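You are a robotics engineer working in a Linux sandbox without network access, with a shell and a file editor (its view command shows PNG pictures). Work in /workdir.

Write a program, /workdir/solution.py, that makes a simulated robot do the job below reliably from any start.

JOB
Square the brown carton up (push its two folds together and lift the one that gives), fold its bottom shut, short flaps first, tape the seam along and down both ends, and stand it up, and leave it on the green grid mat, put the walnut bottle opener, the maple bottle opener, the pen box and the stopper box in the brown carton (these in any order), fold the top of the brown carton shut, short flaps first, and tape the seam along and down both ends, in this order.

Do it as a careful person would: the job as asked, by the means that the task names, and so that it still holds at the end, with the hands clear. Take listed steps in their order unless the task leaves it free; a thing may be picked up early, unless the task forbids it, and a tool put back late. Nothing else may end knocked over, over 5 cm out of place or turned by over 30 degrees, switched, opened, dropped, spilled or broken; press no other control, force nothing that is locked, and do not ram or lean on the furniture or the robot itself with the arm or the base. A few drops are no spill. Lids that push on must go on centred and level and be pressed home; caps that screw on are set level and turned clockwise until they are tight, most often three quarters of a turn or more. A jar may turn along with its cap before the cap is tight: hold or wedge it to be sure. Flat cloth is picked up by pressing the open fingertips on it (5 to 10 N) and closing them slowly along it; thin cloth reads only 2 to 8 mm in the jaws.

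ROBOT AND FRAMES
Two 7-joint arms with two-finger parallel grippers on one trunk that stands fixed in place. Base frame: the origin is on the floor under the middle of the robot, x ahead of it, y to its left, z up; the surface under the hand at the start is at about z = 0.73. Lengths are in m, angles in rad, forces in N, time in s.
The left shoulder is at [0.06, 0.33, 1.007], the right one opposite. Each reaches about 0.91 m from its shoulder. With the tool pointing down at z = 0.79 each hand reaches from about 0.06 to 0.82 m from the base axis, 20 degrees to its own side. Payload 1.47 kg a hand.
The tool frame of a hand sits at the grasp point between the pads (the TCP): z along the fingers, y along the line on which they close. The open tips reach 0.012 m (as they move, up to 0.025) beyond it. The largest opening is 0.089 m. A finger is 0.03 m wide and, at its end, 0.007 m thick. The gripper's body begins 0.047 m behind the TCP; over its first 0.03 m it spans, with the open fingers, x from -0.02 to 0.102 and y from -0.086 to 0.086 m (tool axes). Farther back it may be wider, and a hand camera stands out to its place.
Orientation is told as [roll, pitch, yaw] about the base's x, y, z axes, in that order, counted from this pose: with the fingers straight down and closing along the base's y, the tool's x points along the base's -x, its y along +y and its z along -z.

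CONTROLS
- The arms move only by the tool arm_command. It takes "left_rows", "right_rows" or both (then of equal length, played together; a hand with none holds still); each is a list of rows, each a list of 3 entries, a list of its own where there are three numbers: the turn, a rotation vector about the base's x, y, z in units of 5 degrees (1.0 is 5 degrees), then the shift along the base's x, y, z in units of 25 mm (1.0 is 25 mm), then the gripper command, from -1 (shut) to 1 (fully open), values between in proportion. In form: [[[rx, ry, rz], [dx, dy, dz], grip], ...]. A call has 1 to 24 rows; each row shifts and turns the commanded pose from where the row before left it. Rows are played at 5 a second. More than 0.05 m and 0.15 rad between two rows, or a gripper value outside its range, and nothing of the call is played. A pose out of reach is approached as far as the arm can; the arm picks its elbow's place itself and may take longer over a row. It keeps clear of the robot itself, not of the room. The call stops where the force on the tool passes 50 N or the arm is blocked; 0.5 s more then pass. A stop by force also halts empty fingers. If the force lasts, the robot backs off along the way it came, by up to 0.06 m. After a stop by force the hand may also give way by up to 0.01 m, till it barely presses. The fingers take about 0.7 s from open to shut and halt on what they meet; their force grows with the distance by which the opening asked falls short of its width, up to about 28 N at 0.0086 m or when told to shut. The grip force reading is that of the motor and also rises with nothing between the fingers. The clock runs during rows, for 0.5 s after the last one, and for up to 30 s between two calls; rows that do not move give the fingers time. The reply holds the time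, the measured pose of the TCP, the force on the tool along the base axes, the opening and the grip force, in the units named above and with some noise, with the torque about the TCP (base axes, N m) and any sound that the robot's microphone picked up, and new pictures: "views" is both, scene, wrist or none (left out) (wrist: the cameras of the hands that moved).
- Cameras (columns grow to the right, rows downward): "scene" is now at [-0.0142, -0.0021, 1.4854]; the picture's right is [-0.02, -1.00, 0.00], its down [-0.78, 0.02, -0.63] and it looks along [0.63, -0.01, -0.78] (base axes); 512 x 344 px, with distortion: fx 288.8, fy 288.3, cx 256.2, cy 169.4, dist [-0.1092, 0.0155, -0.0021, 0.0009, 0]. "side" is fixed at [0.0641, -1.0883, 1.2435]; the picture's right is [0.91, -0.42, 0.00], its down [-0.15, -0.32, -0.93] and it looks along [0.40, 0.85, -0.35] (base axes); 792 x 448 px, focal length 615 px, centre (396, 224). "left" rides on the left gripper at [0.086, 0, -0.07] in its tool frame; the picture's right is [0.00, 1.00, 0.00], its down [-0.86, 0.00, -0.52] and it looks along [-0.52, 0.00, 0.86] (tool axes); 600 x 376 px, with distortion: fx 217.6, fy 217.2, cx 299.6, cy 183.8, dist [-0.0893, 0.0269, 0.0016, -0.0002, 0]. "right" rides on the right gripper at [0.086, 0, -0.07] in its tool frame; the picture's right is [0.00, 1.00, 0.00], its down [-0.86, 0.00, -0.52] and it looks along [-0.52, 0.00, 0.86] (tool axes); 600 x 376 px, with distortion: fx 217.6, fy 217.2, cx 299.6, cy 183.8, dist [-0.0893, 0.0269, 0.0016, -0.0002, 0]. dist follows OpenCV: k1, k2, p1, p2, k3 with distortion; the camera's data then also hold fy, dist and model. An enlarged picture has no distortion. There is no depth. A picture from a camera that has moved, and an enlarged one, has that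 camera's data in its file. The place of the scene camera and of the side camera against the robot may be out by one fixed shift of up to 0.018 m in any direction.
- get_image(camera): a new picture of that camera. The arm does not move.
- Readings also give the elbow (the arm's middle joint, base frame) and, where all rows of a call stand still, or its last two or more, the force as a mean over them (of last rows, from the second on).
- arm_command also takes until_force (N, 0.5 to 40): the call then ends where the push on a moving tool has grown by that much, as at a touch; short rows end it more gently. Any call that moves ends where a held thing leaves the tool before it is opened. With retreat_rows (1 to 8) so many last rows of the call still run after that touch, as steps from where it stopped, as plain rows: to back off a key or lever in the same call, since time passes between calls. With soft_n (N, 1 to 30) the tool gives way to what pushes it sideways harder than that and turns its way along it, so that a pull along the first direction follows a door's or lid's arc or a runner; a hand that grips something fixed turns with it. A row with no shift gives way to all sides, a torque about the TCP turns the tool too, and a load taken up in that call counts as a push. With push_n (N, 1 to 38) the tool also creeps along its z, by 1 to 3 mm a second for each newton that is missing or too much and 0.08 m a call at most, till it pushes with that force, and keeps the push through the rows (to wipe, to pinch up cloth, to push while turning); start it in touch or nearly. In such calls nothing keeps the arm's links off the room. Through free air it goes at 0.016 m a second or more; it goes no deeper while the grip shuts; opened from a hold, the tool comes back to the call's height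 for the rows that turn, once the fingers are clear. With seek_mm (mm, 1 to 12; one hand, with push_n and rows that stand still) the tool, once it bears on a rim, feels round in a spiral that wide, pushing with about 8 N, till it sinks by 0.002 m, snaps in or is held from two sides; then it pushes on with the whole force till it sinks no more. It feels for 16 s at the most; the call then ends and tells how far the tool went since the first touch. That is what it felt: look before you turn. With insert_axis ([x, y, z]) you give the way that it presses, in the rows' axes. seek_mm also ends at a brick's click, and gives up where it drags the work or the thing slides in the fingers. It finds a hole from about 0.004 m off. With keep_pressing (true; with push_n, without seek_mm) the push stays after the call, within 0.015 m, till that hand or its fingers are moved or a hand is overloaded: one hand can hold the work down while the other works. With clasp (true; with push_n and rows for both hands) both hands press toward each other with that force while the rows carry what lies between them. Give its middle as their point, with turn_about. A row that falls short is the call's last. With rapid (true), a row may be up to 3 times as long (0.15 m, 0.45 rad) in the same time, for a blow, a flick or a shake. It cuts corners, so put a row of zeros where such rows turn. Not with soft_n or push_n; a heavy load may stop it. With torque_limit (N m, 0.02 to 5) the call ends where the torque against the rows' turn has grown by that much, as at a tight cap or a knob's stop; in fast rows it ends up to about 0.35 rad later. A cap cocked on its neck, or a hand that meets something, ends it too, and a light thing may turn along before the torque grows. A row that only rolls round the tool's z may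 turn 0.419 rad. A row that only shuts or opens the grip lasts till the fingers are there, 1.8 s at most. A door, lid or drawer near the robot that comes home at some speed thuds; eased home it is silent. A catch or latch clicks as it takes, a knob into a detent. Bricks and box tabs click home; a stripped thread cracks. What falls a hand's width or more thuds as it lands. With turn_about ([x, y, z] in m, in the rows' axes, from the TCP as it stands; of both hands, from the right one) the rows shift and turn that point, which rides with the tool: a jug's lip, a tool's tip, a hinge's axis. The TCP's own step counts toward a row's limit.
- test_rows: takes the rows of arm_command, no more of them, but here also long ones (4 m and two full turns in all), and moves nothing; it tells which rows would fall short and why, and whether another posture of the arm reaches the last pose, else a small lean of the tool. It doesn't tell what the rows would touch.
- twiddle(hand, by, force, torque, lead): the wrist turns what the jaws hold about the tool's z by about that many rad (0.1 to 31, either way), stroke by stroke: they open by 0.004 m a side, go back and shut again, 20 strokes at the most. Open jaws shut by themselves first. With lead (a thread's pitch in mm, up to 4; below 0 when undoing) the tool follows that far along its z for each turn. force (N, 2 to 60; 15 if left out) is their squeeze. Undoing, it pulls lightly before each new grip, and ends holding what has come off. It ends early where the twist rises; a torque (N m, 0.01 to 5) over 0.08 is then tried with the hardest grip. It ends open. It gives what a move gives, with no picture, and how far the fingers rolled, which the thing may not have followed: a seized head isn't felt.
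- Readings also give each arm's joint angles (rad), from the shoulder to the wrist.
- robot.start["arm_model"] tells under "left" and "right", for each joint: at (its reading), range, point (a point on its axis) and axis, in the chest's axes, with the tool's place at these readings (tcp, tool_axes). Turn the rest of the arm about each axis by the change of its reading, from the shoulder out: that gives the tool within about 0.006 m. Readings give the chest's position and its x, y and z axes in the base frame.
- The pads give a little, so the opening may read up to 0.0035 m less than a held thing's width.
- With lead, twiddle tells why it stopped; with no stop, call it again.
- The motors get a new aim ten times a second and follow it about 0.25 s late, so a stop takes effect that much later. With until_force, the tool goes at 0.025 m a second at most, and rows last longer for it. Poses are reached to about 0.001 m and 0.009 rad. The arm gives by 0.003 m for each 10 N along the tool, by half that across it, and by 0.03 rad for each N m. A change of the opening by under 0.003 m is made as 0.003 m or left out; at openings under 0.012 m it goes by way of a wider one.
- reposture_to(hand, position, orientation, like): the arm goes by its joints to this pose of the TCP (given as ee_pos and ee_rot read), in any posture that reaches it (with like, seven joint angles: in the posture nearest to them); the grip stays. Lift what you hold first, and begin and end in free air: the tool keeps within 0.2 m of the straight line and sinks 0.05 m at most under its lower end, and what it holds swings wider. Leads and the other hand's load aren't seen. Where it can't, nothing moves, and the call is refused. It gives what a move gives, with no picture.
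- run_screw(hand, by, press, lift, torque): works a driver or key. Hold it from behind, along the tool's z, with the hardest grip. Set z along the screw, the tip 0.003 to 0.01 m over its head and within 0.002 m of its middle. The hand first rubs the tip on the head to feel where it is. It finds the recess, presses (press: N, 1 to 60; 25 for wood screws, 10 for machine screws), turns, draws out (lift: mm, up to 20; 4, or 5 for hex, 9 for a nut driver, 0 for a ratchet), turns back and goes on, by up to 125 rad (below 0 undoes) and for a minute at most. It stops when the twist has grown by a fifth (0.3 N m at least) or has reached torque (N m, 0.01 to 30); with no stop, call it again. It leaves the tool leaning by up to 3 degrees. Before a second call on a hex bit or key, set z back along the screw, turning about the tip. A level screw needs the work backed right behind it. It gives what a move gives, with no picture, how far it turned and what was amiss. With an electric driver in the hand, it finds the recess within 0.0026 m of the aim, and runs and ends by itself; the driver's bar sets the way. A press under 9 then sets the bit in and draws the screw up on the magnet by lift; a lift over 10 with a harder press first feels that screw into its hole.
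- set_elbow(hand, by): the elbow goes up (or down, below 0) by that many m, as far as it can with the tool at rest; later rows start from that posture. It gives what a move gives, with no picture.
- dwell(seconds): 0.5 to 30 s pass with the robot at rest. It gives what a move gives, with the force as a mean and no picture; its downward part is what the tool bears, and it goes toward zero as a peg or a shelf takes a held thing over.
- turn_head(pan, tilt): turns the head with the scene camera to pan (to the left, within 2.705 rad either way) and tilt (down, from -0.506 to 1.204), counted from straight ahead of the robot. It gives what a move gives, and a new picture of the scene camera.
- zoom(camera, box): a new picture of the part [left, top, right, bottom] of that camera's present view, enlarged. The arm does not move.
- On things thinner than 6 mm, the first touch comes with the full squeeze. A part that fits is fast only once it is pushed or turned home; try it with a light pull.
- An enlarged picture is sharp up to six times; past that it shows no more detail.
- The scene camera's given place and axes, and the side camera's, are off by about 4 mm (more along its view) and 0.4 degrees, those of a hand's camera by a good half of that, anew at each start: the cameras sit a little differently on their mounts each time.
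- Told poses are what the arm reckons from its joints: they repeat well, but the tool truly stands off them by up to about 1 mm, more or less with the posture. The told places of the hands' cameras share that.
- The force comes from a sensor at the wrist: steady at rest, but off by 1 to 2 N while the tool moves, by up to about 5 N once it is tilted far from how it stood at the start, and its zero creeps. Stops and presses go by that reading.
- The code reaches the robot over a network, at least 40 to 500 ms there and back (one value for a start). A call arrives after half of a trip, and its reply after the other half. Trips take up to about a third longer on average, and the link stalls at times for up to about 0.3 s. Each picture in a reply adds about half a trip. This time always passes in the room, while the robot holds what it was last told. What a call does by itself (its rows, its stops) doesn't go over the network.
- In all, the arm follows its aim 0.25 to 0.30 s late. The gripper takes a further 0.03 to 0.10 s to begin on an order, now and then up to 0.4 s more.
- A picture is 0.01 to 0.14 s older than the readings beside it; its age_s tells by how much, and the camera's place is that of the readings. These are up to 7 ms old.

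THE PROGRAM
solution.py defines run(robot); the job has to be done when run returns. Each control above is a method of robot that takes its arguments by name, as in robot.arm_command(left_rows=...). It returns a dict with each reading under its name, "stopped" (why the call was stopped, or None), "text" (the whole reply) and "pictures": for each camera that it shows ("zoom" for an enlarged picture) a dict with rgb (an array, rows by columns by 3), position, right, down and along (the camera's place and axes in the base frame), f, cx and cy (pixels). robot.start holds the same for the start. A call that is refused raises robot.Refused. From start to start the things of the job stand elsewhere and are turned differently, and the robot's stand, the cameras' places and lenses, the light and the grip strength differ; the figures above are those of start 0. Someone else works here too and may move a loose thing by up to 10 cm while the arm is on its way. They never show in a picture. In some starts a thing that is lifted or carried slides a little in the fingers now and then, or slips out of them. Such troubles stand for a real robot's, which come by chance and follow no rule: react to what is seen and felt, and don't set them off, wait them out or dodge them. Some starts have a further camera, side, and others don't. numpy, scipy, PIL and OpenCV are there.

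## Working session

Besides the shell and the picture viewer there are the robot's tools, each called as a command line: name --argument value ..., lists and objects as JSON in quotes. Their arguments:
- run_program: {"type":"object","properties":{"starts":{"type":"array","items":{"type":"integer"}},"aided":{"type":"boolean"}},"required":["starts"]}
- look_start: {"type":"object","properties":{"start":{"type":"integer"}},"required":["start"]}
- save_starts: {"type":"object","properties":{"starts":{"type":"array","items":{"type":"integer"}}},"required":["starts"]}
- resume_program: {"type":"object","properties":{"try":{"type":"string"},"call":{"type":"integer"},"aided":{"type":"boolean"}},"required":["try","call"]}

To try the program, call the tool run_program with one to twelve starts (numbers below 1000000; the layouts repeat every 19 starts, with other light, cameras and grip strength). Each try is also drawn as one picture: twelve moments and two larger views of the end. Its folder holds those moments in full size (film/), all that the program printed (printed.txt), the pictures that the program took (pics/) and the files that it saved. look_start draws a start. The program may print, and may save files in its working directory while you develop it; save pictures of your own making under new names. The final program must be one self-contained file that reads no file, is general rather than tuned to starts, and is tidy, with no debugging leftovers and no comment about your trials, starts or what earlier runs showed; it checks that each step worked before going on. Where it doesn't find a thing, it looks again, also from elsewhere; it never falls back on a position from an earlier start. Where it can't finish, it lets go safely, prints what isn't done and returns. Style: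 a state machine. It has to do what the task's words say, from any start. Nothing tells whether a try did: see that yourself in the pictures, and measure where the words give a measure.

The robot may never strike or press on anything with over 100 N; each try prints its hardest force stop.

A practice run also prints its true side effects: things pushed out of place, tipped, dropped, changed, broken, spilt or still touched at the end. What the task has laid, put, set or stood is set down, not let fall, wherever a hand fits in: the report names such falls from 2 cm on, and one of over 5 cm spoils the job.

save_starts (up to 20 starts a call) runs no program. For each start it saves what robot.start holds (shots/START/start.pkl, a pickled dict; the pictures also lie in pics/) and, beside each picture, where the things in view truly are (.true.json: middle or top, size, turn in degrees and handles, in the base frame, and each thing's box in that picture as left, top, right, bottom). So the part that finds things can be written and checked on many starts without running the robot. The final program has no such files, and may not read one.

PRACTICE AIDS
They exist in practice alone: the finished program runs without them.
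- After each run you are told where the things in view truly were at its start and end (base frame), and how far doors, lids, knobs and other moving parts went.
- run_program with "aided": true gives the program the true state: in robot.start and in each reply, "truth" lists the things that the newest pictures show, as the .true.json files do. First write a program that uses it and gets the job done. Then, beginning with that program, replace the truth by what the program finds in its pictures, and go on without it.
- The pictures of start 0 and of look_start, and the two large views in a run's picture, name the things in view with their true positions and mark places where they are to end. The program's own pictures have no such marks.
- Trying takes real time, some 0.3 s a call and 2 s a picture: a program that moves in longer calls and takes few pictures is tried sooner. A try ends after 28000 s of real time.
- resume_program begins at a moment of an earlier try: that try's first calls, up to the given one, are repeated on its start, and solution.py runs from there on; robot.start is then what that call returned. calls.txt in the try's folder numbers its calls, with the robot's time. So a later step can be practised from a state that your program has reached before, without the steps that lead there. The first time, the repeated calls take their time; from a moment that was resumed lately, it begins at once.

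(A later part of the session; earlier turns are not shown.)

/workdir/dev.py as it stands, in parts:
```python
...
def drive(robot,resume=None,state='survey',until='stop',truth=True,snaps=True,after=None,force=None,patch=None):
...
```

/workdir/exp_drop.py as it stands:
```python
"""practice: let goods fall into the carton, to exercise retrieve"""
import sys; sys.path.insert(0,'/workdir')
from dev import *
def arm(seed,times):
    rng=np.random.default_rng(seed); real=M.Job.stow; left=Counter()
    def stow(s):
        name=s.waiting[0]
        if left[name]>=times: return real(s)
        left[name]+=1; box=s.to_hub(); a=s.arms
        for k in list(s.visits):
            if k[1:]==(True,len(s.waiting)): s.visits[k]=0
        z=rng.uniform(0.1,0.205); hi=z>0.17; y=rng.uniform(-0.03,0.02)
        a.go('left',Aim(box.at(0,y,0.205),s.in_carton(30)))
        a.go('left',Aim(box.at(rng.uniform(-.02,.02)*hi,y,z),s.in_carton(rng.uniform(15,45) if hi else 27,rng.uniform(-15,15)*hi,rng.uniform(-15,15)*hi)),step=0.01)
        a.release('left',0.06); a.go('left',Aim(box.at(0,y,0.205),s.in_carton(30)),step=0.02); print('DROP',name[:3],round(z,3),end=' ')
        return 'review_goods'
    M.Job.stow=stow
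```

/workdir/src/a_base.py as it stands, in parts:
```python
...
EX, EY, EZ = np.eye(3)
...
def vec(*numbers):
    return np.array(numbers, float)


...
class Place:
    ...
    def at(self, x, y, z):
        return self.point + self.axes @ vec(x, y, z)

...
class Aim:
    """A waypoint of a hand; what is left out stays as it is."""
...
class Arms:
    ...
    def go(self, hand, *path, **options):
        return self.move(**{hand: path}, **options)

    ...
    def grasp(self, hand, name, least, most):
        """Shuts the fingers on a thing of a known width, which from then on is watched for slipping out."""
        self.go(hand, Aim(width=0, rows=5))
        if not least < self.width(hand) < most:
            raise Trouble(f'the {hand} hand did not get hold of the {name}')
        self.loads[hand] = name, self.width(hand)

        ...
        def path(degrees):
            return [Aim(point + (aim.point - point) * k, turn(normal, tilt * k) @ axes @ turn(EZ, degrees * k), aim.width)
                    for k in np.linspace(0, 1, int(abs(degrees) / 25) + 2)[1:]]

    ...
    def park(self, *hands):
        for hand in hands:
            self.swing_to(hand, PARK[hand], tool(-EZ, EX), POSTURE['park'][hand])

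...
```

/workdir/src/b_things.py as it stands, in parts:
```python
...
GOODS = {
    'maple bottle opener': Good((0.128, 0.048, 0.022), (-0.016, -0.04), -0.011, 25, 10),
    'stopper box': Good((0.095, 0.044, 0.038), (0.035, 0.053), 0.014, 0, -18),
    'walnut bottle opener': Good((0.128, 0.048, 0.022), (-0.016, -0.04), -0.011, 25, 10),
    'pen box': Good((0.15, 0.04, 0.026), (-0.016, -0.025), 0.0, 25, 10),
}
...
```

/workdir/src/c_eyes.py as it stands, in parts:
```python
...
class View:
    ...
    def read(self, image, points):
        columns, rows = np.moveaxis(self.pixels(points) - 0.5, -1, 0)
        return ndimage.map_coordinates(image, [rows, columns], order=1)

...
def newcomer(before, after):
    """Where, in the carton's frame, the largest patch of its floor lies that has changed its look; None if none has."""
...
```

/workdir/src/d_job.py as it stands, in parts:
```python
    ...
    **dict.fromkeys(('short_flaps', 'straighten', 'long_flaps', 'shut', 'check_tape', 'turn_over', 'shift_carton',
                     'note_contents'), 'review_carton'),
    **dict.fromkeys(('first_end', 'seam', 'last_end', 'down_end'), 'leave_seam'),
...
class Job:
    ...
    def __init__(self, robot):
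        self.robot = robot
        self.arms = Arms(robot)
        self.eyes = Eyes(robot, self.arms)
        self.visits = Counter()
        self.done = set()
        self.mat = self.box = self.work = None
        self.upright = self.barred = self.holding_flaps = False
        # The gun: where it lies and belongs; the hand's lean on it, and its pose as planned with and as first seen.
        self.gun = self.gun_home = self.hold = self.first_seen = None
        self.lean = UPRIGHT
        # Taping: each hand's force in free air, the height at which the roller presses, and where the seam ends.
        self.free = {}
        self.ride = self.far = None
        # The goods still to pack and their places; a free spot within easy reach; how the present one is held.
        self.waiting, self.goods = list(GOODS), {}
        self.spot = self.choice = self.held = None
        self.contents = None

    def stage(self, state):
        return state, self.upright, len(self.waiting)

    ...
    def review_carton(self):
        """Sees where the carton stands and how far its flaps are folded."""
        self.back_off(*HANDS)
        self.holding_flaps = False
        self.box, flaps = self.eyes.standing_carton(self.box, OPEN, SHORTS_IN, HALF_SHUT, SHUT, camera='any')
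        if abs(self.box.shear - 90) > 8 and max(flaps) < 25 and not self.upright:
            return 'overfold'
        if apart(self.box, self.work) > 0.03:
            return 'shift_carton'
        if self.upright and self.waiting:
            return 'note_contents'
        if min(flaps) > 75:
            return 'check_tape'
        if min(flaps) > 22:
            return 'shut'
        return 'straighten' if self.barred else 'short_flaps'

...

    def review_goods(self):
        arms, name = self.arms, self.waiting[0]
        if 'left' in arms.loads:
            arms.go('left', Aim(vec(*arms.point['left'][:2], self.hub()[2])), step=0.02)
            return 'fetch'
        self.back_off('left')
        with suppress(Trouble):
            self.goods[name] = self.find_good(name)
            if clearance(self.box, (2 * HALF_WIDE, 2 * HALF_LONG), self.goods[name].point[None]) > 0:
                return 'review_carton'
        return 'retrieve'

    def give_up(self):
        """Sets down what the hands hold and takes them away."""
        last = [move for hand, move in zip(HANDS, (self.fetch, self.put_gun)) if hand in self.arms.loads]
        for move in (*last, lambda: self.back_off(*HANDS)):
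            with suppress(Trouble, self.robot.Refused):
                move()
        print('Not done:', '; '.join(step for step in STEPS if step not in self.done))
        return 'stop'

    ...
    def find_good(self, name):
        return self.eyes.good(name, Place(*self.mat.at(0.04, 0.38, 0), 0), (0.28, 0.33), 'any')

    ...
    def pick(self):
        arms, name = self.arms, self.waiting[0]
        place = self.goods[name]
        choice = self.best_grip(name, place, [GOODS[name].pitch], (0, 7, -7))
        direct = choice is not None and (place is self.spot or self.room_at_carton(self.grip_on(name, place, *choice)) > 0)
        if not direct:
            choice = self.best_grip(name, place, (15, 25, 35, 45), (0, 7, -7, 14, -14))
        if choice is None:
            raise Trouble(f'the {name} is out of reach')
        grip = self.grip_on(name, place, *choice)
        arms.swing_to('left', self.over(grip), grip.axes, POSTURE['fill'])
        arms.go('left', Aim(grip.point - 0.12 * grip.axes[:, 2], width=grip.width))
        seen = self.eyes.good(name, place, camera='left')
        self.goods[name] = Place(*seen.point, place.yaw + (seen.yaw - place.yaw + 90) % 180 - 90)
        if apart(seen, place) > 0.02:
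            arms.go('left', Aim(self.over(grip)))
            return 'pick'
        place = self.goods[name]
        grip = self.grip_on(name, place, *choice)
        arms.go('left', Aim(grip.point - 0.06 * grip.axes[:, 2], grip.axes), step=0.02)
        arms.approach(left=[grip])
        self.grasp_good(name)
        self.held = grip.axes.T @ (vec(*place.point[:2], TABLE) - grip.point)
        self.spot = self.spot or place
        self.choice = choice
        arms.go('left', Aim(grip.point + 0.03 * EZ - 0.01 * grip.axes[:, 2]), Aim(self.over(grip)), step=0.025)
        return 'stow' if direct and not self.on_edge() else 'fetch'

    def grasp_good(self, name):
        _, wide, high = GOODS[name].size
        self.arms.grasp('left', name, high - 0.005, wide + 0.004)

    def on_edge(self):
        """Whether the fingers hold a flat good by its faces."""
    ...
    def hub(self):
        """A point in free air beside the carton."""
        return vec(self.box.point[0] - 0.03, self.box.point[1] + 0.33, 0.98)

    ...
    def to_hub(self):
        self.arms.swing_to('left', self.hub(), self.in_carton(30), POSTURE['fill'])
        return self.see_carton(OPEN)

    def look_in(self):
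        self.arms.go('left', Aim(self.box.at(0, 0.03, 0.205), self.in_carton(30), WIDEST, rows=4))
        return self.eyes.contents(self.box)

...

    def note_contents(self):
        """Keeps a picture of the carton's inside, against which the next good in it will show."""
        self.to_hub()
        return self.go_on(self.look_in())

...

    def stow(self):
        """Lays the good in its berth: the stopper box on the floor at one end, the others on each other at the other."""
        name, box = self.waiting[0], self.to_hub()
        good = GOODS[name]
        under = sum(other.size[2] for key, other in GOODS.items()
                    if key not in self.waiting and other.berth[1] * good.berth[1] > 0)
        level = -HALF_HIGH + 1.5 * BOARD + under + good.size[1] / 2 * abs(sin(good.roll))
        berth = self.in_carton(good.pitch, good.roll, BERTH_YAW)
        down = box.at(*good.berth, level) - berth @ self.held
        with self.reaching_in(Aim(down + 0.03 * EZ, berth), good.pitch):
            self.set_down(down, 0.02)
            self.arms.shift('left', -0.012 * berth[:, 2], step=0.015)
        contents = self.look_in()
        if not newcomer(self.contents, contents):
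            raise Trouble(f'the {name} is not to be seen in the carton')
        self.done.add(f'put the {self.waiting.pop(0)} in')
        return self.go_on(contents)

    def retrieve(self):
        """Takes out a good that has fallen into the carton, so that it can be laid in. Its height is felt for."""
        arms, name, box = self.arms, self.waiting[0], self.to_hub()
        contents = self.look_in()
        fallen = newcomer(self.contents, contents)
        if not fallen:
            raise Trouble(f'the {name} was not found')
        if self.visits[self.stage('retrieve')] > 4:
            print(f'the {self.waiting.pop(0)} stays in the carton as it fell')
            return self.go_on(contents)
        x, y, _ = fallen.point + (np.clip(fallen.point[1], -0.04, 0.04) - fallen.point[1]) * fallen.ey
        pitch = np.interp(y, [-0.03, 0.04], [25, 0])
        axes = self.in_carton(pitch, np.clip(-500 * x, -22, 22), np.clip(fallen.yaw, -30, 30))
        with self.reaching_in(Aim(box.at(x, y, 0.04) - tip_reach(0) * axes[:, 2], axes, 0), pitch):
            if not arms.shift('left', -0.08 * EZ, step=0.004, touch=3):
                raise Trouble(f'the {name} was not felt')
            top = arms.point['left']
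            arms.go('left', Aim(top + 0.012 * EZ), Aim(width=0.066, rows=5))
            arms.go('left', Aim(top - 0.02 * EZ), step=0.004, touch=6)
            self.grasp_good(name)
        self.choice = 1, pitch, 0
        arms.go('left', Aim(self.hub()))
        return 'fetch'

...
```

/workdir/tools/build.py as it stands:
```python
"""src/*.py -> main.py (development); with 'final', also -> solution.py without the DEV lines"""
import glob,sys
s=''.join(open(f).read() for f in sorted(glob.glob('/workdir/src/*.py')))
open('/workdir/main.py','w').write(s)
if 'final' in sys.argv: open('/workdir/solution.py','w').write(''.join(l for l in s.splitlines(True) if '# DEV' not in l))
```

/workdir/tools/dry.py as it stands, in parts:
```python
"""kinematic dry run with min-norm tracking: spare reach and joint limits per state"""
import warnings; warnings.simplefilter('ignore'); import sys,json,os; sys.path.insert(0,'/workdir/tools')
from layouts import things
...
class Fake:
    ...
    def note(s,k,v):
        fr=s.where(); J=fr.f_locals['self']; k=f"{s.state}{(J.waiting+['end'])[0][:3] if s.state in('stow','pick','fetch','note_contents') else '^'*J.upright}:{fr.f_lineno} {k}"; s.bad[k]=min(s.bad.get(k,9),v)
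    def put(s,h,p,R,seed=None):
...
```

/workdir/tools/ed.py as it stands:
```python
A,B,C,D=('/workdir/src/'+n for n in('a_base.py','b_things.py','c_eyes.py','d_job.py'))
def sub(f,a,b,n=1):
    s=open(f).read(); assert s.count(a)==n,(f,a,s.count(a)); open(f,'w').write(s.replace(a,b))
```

```bash
cd /workdir && W=300 tools/lg | sed 's/ q\[[^]]*\] e\[[^]]*\]//; s/bb[0-9]*?* //; s/fb[0-9]*?* //; s/lb[0-9]*?* //; s/lw[0-9]*?* //; s/rb[0-9]*?* //; s/stopped in row.*as much as.*/TOUCH/' | awk '($1+0>=179 && $1+0<=206) || ($1+0>=311 && $1+0<=337) || ($1+0>=352 && $1+0<=400) || ($1+0>=433 && $1+0<=450) || /patch/' | grep -v back_off | cut -c1-230
```

```text
179 pick:1614 t406 L[0.435 0.309 0.961] F[0.0 0.0 -1.1] w42  [map in [11, 1, 27]]
180 to_hub:1665 t407 L[0.522 0.18 0.98] F[-0.1 0.0 -0.8] w42 
182 stow:13 t410 L[0.548 -0.133 0.985] F[-0.3 0.1 -0.8] w42 map[2, -10, 235]/0/3 c[0.625, -0.13, 0.78] y-75.0 t90 [map in [13, 0, 31]]
183 stow:14 t412 L[0.547 -0.132 0.934] F[-0.1 -0.1 -0.9] w42 map[1, -8, 182]/0/2 c[0.625, -0.13, 0.78] y-75.0 t90
184 stow:15 t414 L[0.547 -0.133 0.935] F[-0.2 -0.1 0.1] w60 map[1, -6, 18]/2/0 c[0.625, -0.13, 0.78] y-75.0 t90 [map at [553, -155, 748] y-163 t0] heard: thud
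185 stow:15 t415 L[0.547 -0.132 0.986] F[0.0 -0.3 -0.3] w60 
191 seek:116 t425 L[0.45 0.05 1.06] F[0.0 0.0 0.3] w80 
193 seek:116 t428 L[0.359 0.52 1.119] F[0.0 -0.3 0.0] w80 
194 to_hub:1665 t431 L[0.522 0.18 0.98] F[-0.2 -0.1 0.0] w80 
196 look_in:1669 t435 L[0.544 -0.12 0.986] F[-0.3 0.1 0.0] w89 
   patch 1180
198 reaching_in:1679 t437 L[0.551 -0.152 0.986] F[0.1 -0.3 0.1] w0 
199 reaching_in:1681 t443 L[0.551 -0.152 0.844] F[-0.1 -0.1 0.0] w0 
200 retrieve:1733 t447 L[0.552 -0.152 0.787] F[0.1 -0.1 0.7] w0  TOUCH
201 retrieve:1736 t450 L[0.552 -0.152 0.799] F[0.1 0.0 -1.7] w62 bt-8 ft-8 map[1, -6, 19]/2/0 c[0.624, -0.128, 0.782] y-75.0 t90
202 retrieve:1737 t451 L[0.552 -0.152 0.796] F[0.1 -0.2 -0.4] w63 bt-8 ft-8 map[2, -7, 18]/2/0 c[0.624, -0.129, 0.78] y-75.0 t90 TOUCH
203 grasp_good:1619 t453 L[0.551 -0.152 0.796] F[0.1 0.1 0.3] w0 map[2, -7, 18]/2/0 c[0.625, -0.13, 0.78] y-75.0 t90
204 reaching_in:1686 t457 L[0.551 -0.152 0.985] F[-0.1 0.1 0.0] w0 
   patch 1217
   patch 1204
   patch 1189
   patch 1177
311 pick:1614 t655 L[0.57 0.391 0.981] F[-0.1 0.2 -1.1] w43  [sto in [-16, 0, 26]]
312 to_hub:1665 t657 L[0.524 0.18 0.98] F[-0.2 0.2 -0.7] w43 
314 stow:13 t660 L[0.552 -0.138 0.985] F[-0.4 -0.1 -1.0] w43 map[2, -9, 18]/2/0 sto[1, 13, 224]/-1/34 c[0.628, -0.13, 0.78] y-75.0 t90
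315 stow:14 t662 L[0.552 -0.138 0.924] F[-0.1 0.0 -0.7] w43 map[2, -9, 18]/2/0 sto[1, 15, 164]/-1/31 c[0.628, -0.13, 0.78] y-75.0 t90
316 stow:15 t664 L[0.552 -0.138 0.925] F[-0.2 0.1 0.3] w60 map[3, -7, 18]/2/0 sto[2, -6, 48]/0/0 c[0.628, -0.13, 0.78] y-75.0 t90 [sto at [557, -155, 778] y-75 t0]
317 stow:15 t666 L[0.552 -0.138 0.986] F[0.0 -0.1 0.0] w60 
323 seek:116 t676 L[0.45 0.05 1.06] F[0.3 0.1 0.1] w80 
325 seek:116 t680 L[0.36 0.52 1.12] F[-0.1 -0.1 0.3] w80 
326 to_hub:1665 t682 L[0.525 0.179 0.979] F[0.2 0.0 0.0] w80 
328 look_in:1669 t686 L[0.547 -0.119 0.986] F[-0.1 -0.2 0.0] w88 
   patch 1432
330 reaching_in:1679 t687 L[0.554 -0.146 0.986] F[0.1 0.1 0.1] w0 
331 reaching_in:1681 t694 L[0.555 -0.148 0.845] F[0.0 -0.2 0.1] w0 
332 retrieve:1733 t696 L[0.555 -0.148 0.825] F[-0.2 -0.2 0.9] w0  TOUCH
333 retrieve:1736 t699 L[0.555 -0.147 0.837] F[-0.5 -0.5 -1.2] w66 bt-3 ft-3 map[4, -6, 18]/2/0 sto[2, -6, 48]/0/0 c[0.628, -0.13, 0.78] y-75.0 t90
334 retrieve:1737 t701 L[0.555 -0.147 0.813] F[0.0 -0.4 -2.3] w65 bt-5 ft-5 map[3, -7, 18]/3/0 sto[2, -6, 48]/1/0 c[0.628, -0.13, 0.781] y-76.0 t90 TOUCH
335 grasp_good:1619 t704 L[0.555 -0.147 0.816] F[0.1 -0.1 2.2] w44 map[3, -7, 18]/3/0 sto[2, -7, 48]/1/0 c[0.629, -0.13, 0.78] y-76.0 t90
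336 reaching_in:1686 t707 L[0.554 -0.149 0.988] F[-0.1 -0.1 -0.7] w44 map[3, -7, 18]/3/0 sto[-2, -18, 223]/-1/14 c[0.629, -0.13, 0.78] y-76.0 t90 [sto in [-3, 1, 39]]
337 retrieve:1740 t709 L[0.524 0.18 0.982] F[-0.1 -0.2 -0.9] w44 map[3, -7, 18]/3/0 c[0.629, -0.13, 0.78] y-76.0 t90
352 pick:1614 t735 L[0.421 0.223 0.981] F[0.5 0.1 -0.9] w43  [sto in [-13, 0, 22]]
353 to_hub:1665 t736 L[0.525 0.18 0.98] F[0.1 -0.1 -1.1] w43 
355 stow:13 t739 L[0.555 -0.153 0.985] F[-0.1 -0.2 -0.9] w43 map[3, -7, 18]/3/0 sto[0, -4, 229]/0/30 c[0.629, -0.13, 0.78] y-76.0 t90
356 stow:14 t741 L[0.549 -0.155 0.958] F[-0.2 -0.1 -1.0] w43 map[3, -7, 18]/3/0 sto[-4, -9, 203]/-6/39 c[0.629, -0.13, 0.78] y-76.0 t90
357 stow:15 t742 L[0.55 -0.155 0.958] F[-0.1 -0.1 0.1] w60 map[3, -7, 18]/1/0 sto[7, -35, 48]/-6/0 c[0.628, -0.13, 0.78] y-76.0 t90 [sto at [569, -181, 778] y-82 t0] heard: thud
358 stow:15 t743 L[0.556 -0.153 0.984] F[0.1 -0.3 -0.3] w60 
364 seek:116 t752 L[0.45 0.05 1.06] F[0.2 -0.2 0.5] w80 
366 seek:116 t755 L[0.36 0.52 1.12] F[0.1 -0.2 0.2] w80 
367 to_hub:1665 t758 L[0.526 0.181 0.98] F[0.5 0.1 0.1] w80 
369 look_in:1669 t761 L[0.548 -0.12 0.984] F[0.0 -0.3 0.0] w88 
   patch 1564
371 reaching_in:1679 t762 L[0.562 -0.178 0.985] F[0.3 -0.1 0.2] w0 
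372 reaching_in:1681 t769 L[0.57 -0.176 0.842] F[0.0 -0.1 0.0] w0 
373 retrieve:1733 t771 L[0.569 -0.176 0.826] F[0.2 -0.3 0.9] w0  TOUCH
374 retrieve:1736 t773 L[0.569 -0.176 0.838] F[-0.1 0.2 -1.2] w66 bt-3 ft-3 map[3, -6, 18]/0/0 sto[7, -34, 48]/-7/0 c[0.631, -0.129, 0.78] y-76.0 t90 [map at [561, -153, 748] y-166 t0]
375 retrieve:1737 t775 L[0.569 -0.176 0.825] F[-0.3 0.0 -1.8] w65 bt-3 ft-5 map[2, -6, 18]/0/0 sto[7, -34, 48]/-7/0 c[0.631, -0.129, 0.78] y-76.0 t90 TOUCH
376 grasp_good:1619 t777 L[0.569 -0.176 0.826] F[0.2 0.0 0.3] w0 map[3, -6, 18]/0/0 sto[26, -38, 48]/-15/0 c[0.631, -0.129, 0.78] y-76.0 t90 [sto at [591, -178, 778] y-91 t0]
377 reaching_in:1686 t780 L[0.562 -0.178 0.986] F[0.0 0.0 -0.1] w0 map[3, -6, 18]/0/0 sto[53, -39, 29]/-2/90 c[0.631, -0.129, 0.78] y-76.0 t90 [sto at [617, -173, 759] y-78 t90]
384 seek:116 t789 L[0.45 0.05 1.06] F[0.2 -0.1 -0.3] w20 
386 seek:116 t792 L[0.36 0.52 1.12] F[0.1 0.1 0.1] w20 
387 to_hub:1665 t796 L[0.526 0.18 0.98] F[0.2 -0.1 0.0] w20 
389 look_in:1669 t799 L[0.551 -0.117 0.986] F[-0.1 -0.1 0.1] w89 
   patch 1149
391 reaching_in:1679 t802 L[0.564 -0.176 0.985] F[-0.2 0.1 0.1] w0 
392 reaching_in:1681 t809 L[0.603 -0.167 0.842] F[0.1 -0.1 0.1] w0 
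393 retrieve:1733 t812 L[0.603 -0.167 0.808] F[0.1 0.0 0.5] w0  TOUCH
394 retrieve:1736 t814 L[0.603 -0.167 0.82] F[-0.3 -0.1 0.0] w66 map[3, -8, 18]/1/0 sto[53, -40, 29]/-1/90 c[0.648, -0.123, 0.78] y-77.0 t90 [map at [578, -147, 748] y-166 t0] [sto at [634, -167, 759] y-78 t90]
395 retrieve:1737 t816 L[0.603 -0.167 0.796] F[-0.6 0.2 1.2] w66 map[5, -7, 18]/2/0 sto[52, -39, 29]/-1/90 c[0.649, -0.123, 0.78] y-77.0 t90 TOUCH
396 grasp_good:1619 t819 L[0.603 -0.169 0.804] F[-2.9 0.8 9.5] w0 map[3, -6, 18]/0/0 sto[50, -41, 29]/-1/87 c[0.651, -0.124, 0.78] y-76.0 t90
397 reaching_in:1686 t820 L[0.603 -0.167 0.832] F[-0.4 -0.1 0.0] w0 map[3, -6, 18]/0/0 sto[51, -42, 29]/-3/90 c[0.651, -0.124, 0.78] y-76.0 t90 stopped in row 4 (left hand): the held thing left the tool; the commanded pose is now 
398 reaching_in:1686 t824 L[0.564 -0.176 0.985] F[-0.2 -0.1 0.3] w0 
433 go_on:1695 t882 L[0.519 0.181 0.98] F[-0.2 -0.3 0.2] w89 
434 pick:1599 t884 L[0.62 -0.073 0.946] F[0.1 -0.2 0.3] w89 
435 pick:1600 t885 L[0.66 -0.078 0.876] F[1.5 9.1 31.8] w68 ft-3 map[1, -6, 28]/1/7 sto[49, -41, 32]/-2/97 c[0.629, -0.131, 0.779] y-75.0 t83 [map at [557, -156, 757] y-164 t7]
437 seek:116 t887 L[0.61 -0.084 0.89] F[-0.1 -0.1 0.2] w66 map[3, -7, 18]/1/0 sto[52, -42, 29]/-2/90 c[0.621, -0.13, 0.78] y-74.0 t90 [map at [552, -157, 748] y-163 t0]
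440 pick:1604 t889 L[0.619 -0.073 0.945] F[-0.2 -0.1 -0.5] w66 
441 pick:1599 t891 L[0.556 -0.142 0.97] F[0.3 -0.2 -0.2] w66 
442 pick:1600 t892 L[0.579 -0.167 0.88] F[0.1 -0.5 0.9] w66 
444 pick:1608 t894 L[0.589 -0.173 0.822] F[-0.8 0.0 0.3] w66 map[0, -6, 28]/1/8 sto[50, -41, 33]/-2/97 c[0.628, -0.128, 0.779] y-74.0 t82 [map at [556, -155, 757] y-163 t8] [sto at [613, -175, 762] y-76 t97]
445 pick:1609 t896 L[0.595 -0.176 0.803] F[-0.9 -0.2 0.2] w66 ft-3 map[1, -7, 27]/1/6 sto[50, -41, 32]/-2/96 c[0.637, -0.129, 0.779] y-71.0 t84 [map at [567, -160, 756] y-160 t6] [sto at [625, -177, 761] y-73 t96] stopped in row 6
```

```bash
cd /workdir; tools/py - <<'E'
import sys,pickle; sys.path.insert(0,'/workdir/tools')
from ed import *
sub(D,"""                     'note_contents'), 'review_carton'),""","""                     'seek_good'), 'review_carton'),""")
sub(D,"""            return 'note_contents'
""","""            return 'seek_good'
""")
sub(D,"""        return 'note_contents'
""","""        return 'seek_good'
""")
sub(D,'''        self.contents = None
''','''        # The carton's inside as it looked before the present good, and where in there that good has fallen.
        self.contents = self.fallen = None
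''')
s=open(D).read()
a=s.index('    def review_goods(self):'); b=s.index('    def give_up(self):')
s=s[:a]+'''    def review_goods(self):
        if 'left' not in self.arms.loads:
            return 'review_carton'
        self.arms.go('left', Aim(vec(*self.arms.point['left'][:2], self.hub()[2])), step=0.02)
        return 'fetch'

'''+s[b:]
a=s.index('    def note_contents(self):'); b=s.index('    def stow(self):')
s=s[:a]+'''    def seek_good(self):
        """Looks for the present good: in the carton, where it may have fallen, and then on the table."""
        name = self.waiting[0]
        self.to_hub()
        contents = self.look_in()
        self.fallen = None if self.contents is None else newcomer(self.contents, contents)
        if self.fallen and self.visits[self.stage('retrieve')] < 3:
            return 'retrieve'
        if self.fallen:
            print(f'the {self.waiting.pop(0)} stays in the carton as it fell')
            return self.go_on(contents)
        self.go_on(contents)
        self.arms.park('left')
        self.goods[name] = self.find_good(name)
        return 'pick'

    def go_on(self, contents):
        self.contents = contents
        self.arms.go('left', Aim(self.hub()))
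        if self.waiting:
            return 'pick'
        self.arms.park('left')
        return 'short_flaps'

'''+s[b:]
a=s.index('''        arms, name, box = self.arms, self.waiting[0], self.to_hub()
        contents'''); b=s.index("        x, y, _ = fallen.point")
s=s[:a]+'''        arms, name, box, fallen = self.arms, self.waiting[0], self.box, self.fallen
'''+s[b:]
s=s.replace("Aim(width=0.066, rows=5)","Aim(width=0.056, rows=5)")
open(D,'w').write(s)
E
python3 tools/build.py; sed -i "s/'note_contents'/'seek_good'/" tools/dry.py; python3 tools/dry.py 0 6
cat > tools/lq <<'E'
#!/bin/bash
# compact log
W=400 /workdir/tools/lg "$@" | sed 's/ q\[[^]]*\] e\[[^]]*\]//; s/bb[0-9]*?* //; s/fb[0-9]*?* //; s/lb[0-9]*?* //; s/lw[0-9]*?* //; s/rb[0-9]*?* //; s/stopped in row.*as much as.*/TOUCH/' | grep -v back_off | cut -c1-${X:-230}
E
chmod +x tools/lq
cat > solution.py <<'E'
import sys; sys.path.insert(0,'/workdir')
from exp_drop import *
def run(robot):
    arm(1,2); drive(robot,resume='/workdir/runs/069_start101/m167_pick.pkl',force='seek_good',until='short_flaps',snaps=False)
E
```

```text
0 [ 0.55 -0.15] 44 [] 
6 [ 0.55 -0.15] 47 ['fetch sto'] 
```

resume_program --try "069_start101" --call 167 --aided true

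```text
start 101: the program ran to its end; ended at 1168 s after 402 calls; force stops 0; side effects: order stopper was dropped, not set down; order pen was dropped, not set down; order maple was dropped, not set down; picture: runs/072_start101/film.png
truly, at the start (base frame, m): brown carton middle [0.548, -0.13, 0.732], turned -67.0 degrees; green grid mat top [0.538, -0.21, 0.73], turned -90.0 degrees; walnut bottle opener middle [0.474, 0.089, 0.741], turned -154.0 degrees; brown carton inside top [0.509, -0.147, 0.808], turned -67.0 degrees; maple bottle opener middle [0.463, 0.24, 0.741], turned 170.0 degrees; pen box middle [0.575, 0.112, 0.743], turned -167.0 degrees; stopper box middle [0.829, 0.031, 0.749], turned -12.0 degrees; brown carton back bottom flap middle [0.526, -0.302, 0.741], turned to 0.0 degrees (shut 90.0, open 0.0); brown carton right bottom flap middle [0.544, -0.333, 0.734], turned to -0.0 degrees (shut 90.0, open 0.0); red tape gun middle [0.538, -0.48, 0.759], turned -4.0 degrees; brown carton back wall middle [0.606, -0.268, 0.741], turned to 178.0 degrees (shut 90.0, open 0.0); brown carton back top flap middle [0.686, -0.235, 0.741], turned to 0.0 degrees (shut 90.0, open 0.0); brown carton front bottom flap middle [0.468, -0.164, 0.732], turned to 0.0 degrees (shut 90.0, open 0.0); brown carton left bottom flap middle [0.458, -0.13, 0.738], turned to 0.0 degrees (shut 90.0, open 0.0); carton leaflet middle [0.864, -0.351, 0.863], turned -103.0 degrees; brown carton left wall middle [0.534, -0.098, 0.738], turned to 2.0 degrees (shut 90.0, open 0.0)
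truly, at the end (base frame, m): brown carton middle [0.628, -0.129, 0.78], turned -79.0 degrees; walnut bottle opener middle [0.555, -0.188, 0.77], turned -165.0 degrees; maple bottle opener middle [0.549, -0.151, 0.748], turned -172.0 degrees; pen box middle [0.563, -0.176, 0.801], turned 17.0 degrees; stopper box middle [0.617, -0.186, 0.759], turned -80.0 degrees; red tape gun middle [0.537, -0.486, 0.759], turned -6.0 degrees; catcher bottom middle [0.588, 0.627, 0.762], turned -90.0 degrees; notched catcher side middle [0.588, 0.675, 0.766], turned -90.0 degrees
truly, parts that move: brown carton back bottom flap turns from 90 (shut) to 0 (open) degrees: 0 at the start, 0 to 90.1 on the way, 89.8 at the end; brown carton right bottom flap turns from 90 (shut) to 0 (open) degrees: -0 at the start, -0 to 89.8 on the way, 89.7 at the end; brown carton back wall turns from 90 (shut) to 0 (open) degrees: 178 at the start, 90.2 to 178 on the way, 90.2 at the end; brown carton back top flap turns from 90 (shut) to 0 (open) degrees: 0 at the start, -1.9 to 0.8 on the way, -1.3 at the end; brown carton front bottom flap turns from 90 (shut) to 0 (open) degrees: 0 at the start, 0 to 90.1 on the way, 89.8 at the end; brown carton left bottom flap turns from 90 (shut) to 0 (open) degrees: 0 at the start, 0 to 89.8 on the way, 89.7 at the end; brown carton left wall turns from 90 (shut) to 0 (open) degrees: 2 at the start, 2 to 89.8 on the way, 89.8 at the end; brown carton left top flap turns from 90 (shut) to 0 (open) degrees: -1.1 at the start, -1.1 to -1 on the way, -1 at the end
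167:seek_good 174:pick 181:stow DROP map 0.154 187:review_goods 187:review_carton 192:seek_good 196:retrieve !! retrieve: the left hand did not get hold of the maple bottle opener
204:review_goods 204:review_carton 209:seek_good 213:retrieve !! retrieve: the left hand did not get hold of the maple bottle opener
221:review_goods 221:review_carton 226:seek_good 230:retrieve !! retrieve: the left hand did not get hold of the maple bottle opener
238:review_goods 238:review_carton 243:seek_good !! the maple bottle opener stays in the carton as it fell
249:pick 256:fetch 263:pick 270:stow DROP sto 0.144 276:review_goods 276:review_carton 281:seek_good 285:retrieve 293:fetch 301:pick 308:stow DROP sto 0.179 314:review_goods 314:review_carton 319:seek_good 323:retrieve !! retrieve: the left hand did not get hold of the stopper box
332:review_goods 332:review_carton 337:shift_carton 347:review_carton 352:seek_good 356:retrieve !! retrieve: the left hand did not get hold of the stopper box
365:review_goods 365:review_carton 370:seek_good 374:retrieve !! retrieve: the left hand did not get hold of the stopper box
382:review_goods 382:review_carton 387:shift_carton 397:review_carton 402:seek_good !! the stopper box stays in the carton as it fell
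408:pick 415:stow DROP wal 0.114 421:review_goods 421:review_carton 426:seek_good 430:retrieve 438:fetch 446:pick 453:stow DROP wal 0.129 459:review_goods 459:review_carton 464:seek_good 468:retrieve 476:fetch 482:pick 489:stow 501:pick 508:stow DROP pen 0.157 514:review_goods 514:review_carton 519:seek_good 523:retrieve !! retrieve: the left hand did not get hold of the pen box
531:review_goods 531:review_carton 536:seek_good 540:retrieve !! retrieve: the left hand met something on its way into the carton
544:review_goods 544:review_carton 549:seek_good 553:retrieve !! retrieve: the left hand met something on its way into the carton
557:review_goods 557:review_carton 562:seek_good !! the pen box stays in the carton as it fell
real 660
```

```bash
cd /workdir && tools/lq | awk '($1+0>=197 && $1+0<=204) || ($1+0>=312 && $1+0<=332) || ($1+0>=357 && $1+0<=365) || ($1+0>=431 && $1+0<=438)|| ($1+0>=512 && $1+0<=544)' | grep -v "to_hub\|look_in" | cut -c1-250
```

```text
197 reaching_in:1674 t435 L[0.553 -0.152 0.984] F[-0.3 0.2 0.1] w0 
198 reaching_in:1676 t442 L[0.553 -0.152 0.843] F[0.0 -0.1 -0.1] w0 
199 retrieve:1732 t446 L[0.554 -0.152 0.787] F[0.2 -0.1 0.4] w0 map[3, -7, 18]/-1/0 c[0.625, -0.13, 0.78] y-75.0 t90 TOUCH
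200 retrieve:1735 t448 L[0.553 -0.152 0.798] F[-0.1 -0.1 -0.6] w56 map[3, -7, 18]/-1/0 c[0.626, -0.129, 0.78] y-75.0 t90
201 retrieve:1736 t449 L[0.554 -0.153 0.798] F[-0.2 0.3 -0.9] w56  TOUCH
202 grasp_good:1614 t452 L[0.553 -0.152 0.798] F[-0.1 0.0 -0.1] w0 
203 reaching_in:1681 t455 L[0.552 -0.152 0.986] F[-0.1 0.0 0.1] w0 
312 stow:14 t666 L[0.554 -0.146 0.96] F[-0.2 -0.1 -0.6] w43 map[0, -6, 18]/-4/0 sto[-3, -6, 203]/-6/40 c[0.635, -0.125, 0.78] y-77.0 t90
313 stow:15 t668 L[0.554 -0.146 0.959] F[-0.1 0.2 0.4] w60 map[-7, -4, 18]/-6/0 sto[55, -41, 29]/0/90 c[0.635, -0.125, 0.78] y-77.0 t90 [map at [554, -148, 748] y-173 t0] [sto at [623, -170, 759] y-77 t90] heard: thud
314 stow:15 t669 L[0.561 -0.145 0.986] F[-0.3 0.1 -0.2] w60 
324 reaching_in:1674 t685 L[0.567 -0.171 0.985] F[0.0 -0.1 -0.1] w0 
325 reaching_in:1676 t693 L[0.61 -0.162 0.842] F[-0.8 -0.9 0.4] w0 map[-8, -3, 18]/-6/0 sto[55, -40, 29]/-1/90 c[0.638, -0.125, 0.78] y-78.0 t90
326 retrieve:1732 t695 L[0.61 -0.161 0.808] F[0.0 -0.3 0.8] w0 map[-8, -5, 18]/-6/0 sto[56, -41, 29]/0/90 c[0.64, -0.124, 0.78] y-79.0 t90 [map at [558, -145, 748] y-175 t0] TOUCH
327 retrieve:1735 t698 L[0.61 -0.161 0.82] F[-0.5 -0.1 0.3] w56 map[-7, -5, 18]/-6/0 sto[56, -41, 29]/0/90 c[0.656, -0.121, 0.78] y-81.0 t90 [map at [574, -139, 748] y-177 t0] [sto at [642, -165, 759] y-81 t90]
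328 retrieve:1736 t700 L[0.611 -0.161 0.796] F[-0.1 0.6 1.3] w56 map[-6, -6, 18]/-5/0 sto[56, -41, 29]/0/90 c[0.657, -0.121, 0.78] y-81.0 t90 TOUCH
329 grasp_good:1614 t702 L[0.611 -0.163 0.804] F[-2.0 0.8 8.5] w0 map[-7, -4, 18]/-6/0 sto[51, -43, 29]/-1/87 c[0.661, -0.122, 0.78] y-80.0 t90 [map at [579, -141, 748] y-176 t0]
330 reaching_in:1681 t703 L[0.61 -0.161 0.831] F[0.0 -0.2 0.4] w0 map[-7, -4, 18]/-6/0 sto[53, -44, 29]/-1/90 c[0.661, -0.122, 0.78] y-80.0 t90 [sto at [645, -170, 759] y-81 t90] stopped in row 4 (left hand): the held thing left t
331 reaching_in:1681 t707 L[0.567 -0.171 0.986] F[-0.1 -0.2 -0.1] w0 
357 reaching_in:1674 t752 L[0.557 -0.179 0.985] F[-0.2 0.0 0.0] w0 
358 reaching_in:1676 t759 L[0.598 -0.168 0.841] F[-0.9 -0.8 0.6] w0 map[-7, -4, 18]/-6/0 sto[52, -45, 29]/-1/90 c[0.624, -0.13, 0.78] y-75.0 t90
359 retrieve:1732 t761 L[0.599 -0.168 0.808] F[-1.0 -0.4 0.5] w0 map[-7, -5, 18]/-5/0 sto[52, -45, 29]/0/90 c[0.626, -0.13, 0.78] y-76.0 t90 TOUCH
360 retrieve:1735 t764 L[0.598 -0.168 0.82] F[0.0 -0.3 0.3] w56 map[-7, -6, 18]/-5/0 sto[54, -46, 29]/0/90 c[0.641, -0.125, 0.78] y-78.0 t90 [map at [560, -148, 748] y-173 t0] [sto at [628, -175, 759] y-78 t90]
361 retrieve:1736 t766 L[0.599 -0.168 0.796] F[-0.8 0.0 1.2] w56 map[-6, -5, 18]/-5/0 sto[53, -45, 29]/-1/90 c[0.642, -0.125, 0.78] y-77.0 t90 TOUCH
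362 grasp_good:1614 t768 L[0.598 -0.17 0.804] F[-2.1 0.3 8.4] w0 map[-6, -5, 18]/-5/0 sto[54, -50, 29]/-1/87 c[0.642, -0.125, 0.78] y-77.0 t90 [sto at [631, -179, 759] y-78 t87]
363 reaching_in:1681 t770 L[0.596 -0.169 0.842] F[0.1 -0.2 0.5] w0 map[-6, -5, 18]/-5/0 sto[55, -50, 29]/-1/90 c[0.642, -0.125, 0.78] y-77.0 t90 stopped in row 4 (left hand): the held thing left the tool; the commanded pose is now
364 reaching_in:1681 t773 L[0.558 -0.179 0.985] F[0.4 0.5 0.3] w0 
431 reaching_in:1674 t894 L[0.556 -0.175 0.985] F[-0.2 0.0 0.3] w0 
432 reaching_in:1676 t901 L[0.559 -0.174 0.842] F[0.1 -0.1 0.1] w0 
433 retrieve:1732 t904 L[0.559 -0.174 0.81] F[0.3 -0.1 0.4] w0  TOUCH
434 retrieve:1735 t906 L[0.559 -0.174 0.823] F[0.2 -0.1 0.1] w56 map[-5, -6, 18]/-4/0 sto[56, -54, 29]/0/90 wal[8, -33, 40]/7/0 c[0.622, -0.131, 0.78] y-75.0 t90
435 retrieve:1736 t908 L[0.56 -0.174 0.804] F[0.6 0.2 1.3] w56 map[-5, -6, 18]/-4/0 sto[56, -54, 29]/0/89 wal[7, -33, 40]/5/0 c[0.622, -0.131, 0.78] y-75.0 t90 TOUCH
436 grasp_good:1614 t910 L[0.56 -0.174 0.806] F[0.7 0.5 3.7] w41 map[-5, -6, 18]/-4/0 sto[55, -54, 29]/1/90 wal[8, -35, 40]/2/0 c[0.622, -0.131, 0.78] y-75.0 t90 [wal at [564, -183, 770] y-163 t0]
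437 reaching_in:1681 t913 L[0.555 -0.176 0.984] F[0.0 0.0 -0.8] w41 map[-5, -6, 18]/-4/0 sto[55, -54, 29]/1/90 wal[-1, -38, 219]/-5/5 c[0.622, -0.131, 0.78] y-75.0 t90 [wal in [-7, 1, 37]]
438 retrieve:1739 t916 L[0.519 0.179 0.979] F[0.7 -0.2 -0.6] w41 map[-5, -6, 18]/-4/0 sto[55, -54, 29]/1/90 c[0.622, -0.131, 0.78] y-75.0 t90
512 stow:14 t1063 L[0.553 -0.165 0.937] F[0.2 -0.2 -0.4] w39 map[-5, -6, 18]/-4/0 sto[55, -54, 29]/1/90 wal[-11, -44, 40]/5/0 pen[2, -28, 189]/0/2 c[0.62, -0.13, 0.78] y-75.0 t90
513 stow:15 t1065 L[0.552 -0.165 0.937] F[0.2 -0.1 0.2] w60 map[-5, -6, 18]/-3/0 sto[55, -54, 29]/-2/90 wal[-10, -44, 40]/5/0 pen[19, -28, 61]/-6/20 c[0.62, -0.13, 0.78] y-75.0 t90 [pen at [571, -172, 791] y-171 t20] heard: thud
514 stow:15 t1066 L[0.552 -0.165 0.986] F[0.2 0.2 0.1] w60 
524 reaching_in:1674 t1083 L[0.552 -0.164 0.985] F[0.2 0.0 0.4] w0 
525 reaching_in:1676 t1090 L[0.57 -0.159 0.842] F[0.1 0.0 0.4] w0 
526 retrieve:1732 t1091 L[0.57 -0.158 0.831] F[0.4 0.1 0.4] w0 map[-5, -6, 18]/-3/0 sto[55, -54, 29]/-2/89 wal[-10, -44, 40]/5/0 pen[19, -28, 61]/-5/21 c[0.62, -0.13, 0.78] y-75.0 t90 TOUCH
527 retrieve:1735 t1094 L[0.57 -0.159 0.844] F[-0.7 -0.6 0.8] w56 map[-6, -6, 18]/-3/0 sto[54, -54, 29]/-1/90 wal[-11, -44, 40]/6/0 pen[19, -27, 61]/-5/20 c[0.628, -0.129, 0.78] y-79.0 t90 [map at [548, -151, 748] y-172 t0] [sto a
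528 retrieve:1736 t1096 L[0.569 -0.16 0.814] F[-2.4 0.9 3.7] w56 map[-6, -6, 18]/-3/0 sto[55, -54, 29]/-2/90 wal[-10, -44, 40]/6/0 pen[20, -28, 61]/-5/19 c[0.628, -0.129, 0.78] y-79.0 t90
529 grasp_good:1614 t1098 L[0.57 -0.16 0.814] F[-0.3 0.2 4.2] w46 map[-5, -7, 18]/-3/0 sto[54, -54, 29]/-1/87 wal[-6, -46, 40]/5/0 pen[19, -29, 62]/-2/26 c[0.628, -0.129, 0.78] y-79.0 t90 [wal at [555, -190, 770] y-164 t0]
530 reaching_in:1681 t1102 L[0.55 -0.164 0.986] F[-0.1 0.0 -0.1] w46 map[-5, -7, 18]/-3/0 sto[55, -54, 29]/-1/90 wal[-6, -45, 40]/5/0 pen[-5, -32, 235]/-3/39 c[0.628, -0.129, 0.78] y-79.0 t90 [pen at [554, -176, 965] y-172 t39]
541 reaching_in:1674 t1116 L[0.557 -0.156 0.985] F[-0.1 -0.1 0.3] w0 
542 reaching_in:1676 t1122 L[0.558 -0.156 0.85] F[0.2 -0.1 1.4] w0 map[-5, -7, 18]/-3/0 sto[55, -54, 29]/-1/90 wal[-6, -44, 40]/4/0 pen[4, -34, 71]/-2/90 c[0.628, -0.129, 0.78] y-79.0 t90 [pen at [563, -176, 801] y-171 t90] TOUCH
543 reaching_in:1681 t1125 L[0.556 -0.157 0.985] F[-0.3 -0.1 0.0] w0 map[-5, -7, 18]/-3/0 sto[55, -54, 29]/-1/90 wal[-6, -44, 40]/4/0 pen[4, -34, 71]/6/90 c[0.628, -0.129, 0.78] y-79.0 t90 [pen at [563, -176, 801] y17 t90]
```

```bash
cd /workdir && tools/py - <<'E'
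import sys,pickle; sys.path.insert(0,'/workdir/tools')
from ed import *
sub(D,"Aim(width=0.056, rows=5)","Aim(width=0.051, rows=5)")
sub(D,"box.at(x, y, 0.04) - tip","box.at(x, y, 0.06) - tip")
sub(D,"-0.08 * EZ, step=0.004, touch=3","-0.1 * EZ, step=0.005, touch=3")
sub(D,'''            self.grasp_good(name)
''','''            arms.grasp('left', name, 0.017, 0.05)
''')
sub(D,'''        self.grasp_good(name)
''','''        arms.grasp('left', name, 0.017, 0.052)
''')
sub(D,'''    def grasp_good(self, name):
        _, wide, high = GOODS[name].size
        self.arms.grasp('left', name, high - 0.005, wide + 0.004)

''','')
E
python3 tools/build.py; sed -i 's/arm(1,2)/arm(2,2)/' solution.py
```

```text
(no output)
```

resume_program --try "069_start101" --call 167 --aided true

```text
start 101: the program ran to its end; ended at 1244 s after 441 calls; force stops 0; side effects: order walnut was dropped, not set down; picture: runs/073_start101/film.png
truly, at the start (base frame, m): brown carton middle [0.548, -0.13, 0.732], turned -67.0 degrees; green grid mat top [0.538, -0.21, 0.73], turned -90.0 degrees; walnut bottle opener middle [0.474, 0.089, 0.741], turned -154.0 degrees; brown carton inside top [0.509, -0.147, 0.808], turned -67.0 degrees; maple bottle opener middle [0.463, 0.24, 0.741], turned 170.0 degrees; pen box middle [0.575, 0.112, 0.743], turned -167.0 degrees; stopper box middle [0.829, 0.031, 0.749], turned -12.0 degrees; brown carton back bottom flap middle [0.526, -0.302, 0.741], turned to 0.0 degrees (shut 90.0, open 0.0); brown carton right bottom flap middle [0.544, -0.333, 0.734], turned to -0.0 degrees (shut 90.0, open 0.0); red tape gun middle [0.538, -0.48, 0.759], turned -4.0 degrees; brown carton back wall middle [0.606, -0.268,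 0.741], turned to 178.0 degrees (shut 90.0, open 0.0); brown carton back top flap middle [0.686, -0.235, 0.741], turned to 0.0 degrees (shut 90.0, open 0.0); brown carton front bottom flap middle [0.468, -0.164, 0.732], turned to 0.0 degrees (shut 90.0, open 0.0); brown carton left bottom flap middle [0.458, -0.13, 0.738], turned to 0.0 degrees (shut 90.0, open 0.0); carton leaflet middle [0.864, -0.351, 0.863], turned -103.0 degrees; brown carton left wall middle [0.534, -0.098, 0.738], turned to 2.0 degrees (shut 90.0, open 0.0)
truly, at the end (base frame, m): brown carton middle [0.598, -0.139, 0.78], turned -76.0 degrees; walnut bottle opener middle [0.489, -0.197, 0.748], turned 20.0 degrees; brown carton inside top [0.523, -0.157, 0.738], turned -76.0 degrees; maple bottle opener middle [0.534, -0.192, 0.748], turned -151.0 degrees; pen box middle [0.514, -0.184, 0.771], turned -160.0 degrees; stopper box middle [0.545, -0.099, 0.756], turned -65.0 degrees; red tape gun middle [0.528, -0.469, 0.759], turned -9.0 degrees; brown carton right top flap middle [0.549, -0.266, 0.863], turned to -0.2 degrees (shut 90.0, open 0.0); catcher bottom middle [0.588, 0.627, 0.762], turned -90.0 degrees
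truly, parts that move: brown carton back bottom flap turns from 90 (shut) to 0 (open) degrees: 0 at the start, 0 to 90.1 on the way, 89.9 at the end; brown carton right bottom flap turns from 90 (shut) to 0 (open) degrees: -0 at the start, -0 to 89.8 on the way, 89.7 at the end; brown carton back wall turns from 90 (shut) to 0 (open) degrees: 178 at the start, 90.2 to 178 on the way, 90.2 at the end; brown carton back top flap turns from 90 (shut) to 0 (open) degrees: 0 at the start, -2.7 to 0.8 on the way, -1.5 at the end; brown carton front bottom flap turns from 90 (shut) to 0 (open) degrees: 0 at the start, 0 to 90.1 on the way, 89.9 at the end; brown carton left bottom flap turns from 90 (shut) to 0 (open) degrees: 0 at the start, 0 to 89.8 on the way, 89.7 at the end; brown carton left wall turns from 90 (shut) to 0 (open) degrees: 2 at the start, 2 to 89.8 on the way, 89.8 at the end; brown carton left top flap turns from 90 (shut) to 0 (open) degrees: -1.1 at the start, -1.1 to -1 on the way, -1 at the end
167:seek_good 174:pick !! pick: the maple bottle opener slipped out of the left hand
182:review_goods 182:review_carton 187:seek_good 194:pick 201:stow DROP map 0.127 207:review_goods 207:review_carton 212:seek_good 216:retrieve 224:fetch 230:pick 237:stow !! stow: the maple bottle opener slipped out of the left hand
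239:review_goods 239:review_carton 244:seek_good 251:pick 258:stow 270:pick 277:fetch !! fetch: the stopper box slipped out of the left hand
279:review_goods 279:review_carton 284:seek_good 291:pick 298:fetch 304:pick 311:stow DROP sto 0.176 317:review_goods 317:review_carton 322:seek_good 326:retrieve 334:fetch 342:pick 349:stow DROP sto 0.116 355:review_goods 355:review_carton 360:seek_good 364:retrieve 372:fetch 380:pick 387:stow 400:pick 407:stow DROP wal 0.202 413:review_goods 413:review_carton 418:seek_good 422:retrieve !! retrieve: the left hand did not get hold of the walnut bottle opener
430:review_goods 430:review_carton 435:seek_good 439:retrieve !! retrieve: the left hand did not get hold of the walnut bottle opener
447:review_goods 447:review_carton 452:shift_carton 464:review_carton 469:seek_good 473:retrieve !! retrieve: the left hand did not get hold of the walnut bottle opener
482:review_goods 482:review_carton 487:seek_good !! the walnut bottle opener stays in the carton as it fell
493:pick 500:stow DROP pen 0.194 506:review_goods 506:review_carton 511:seek_good 515:retrieve 523:fetch !! fetch: it found no way there; nothing moved
531:review_goods 532:fetch 540:pick 545:pick 552:stow DROP pen 0.111 558:review_goods 558:review_carton 563:seek_good 567:retrieve !! retrieve: the pen box slipped out of the left hand
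576:review_goods 576:review_carton 581:seek_good 588:pick 595:stow real 787
```

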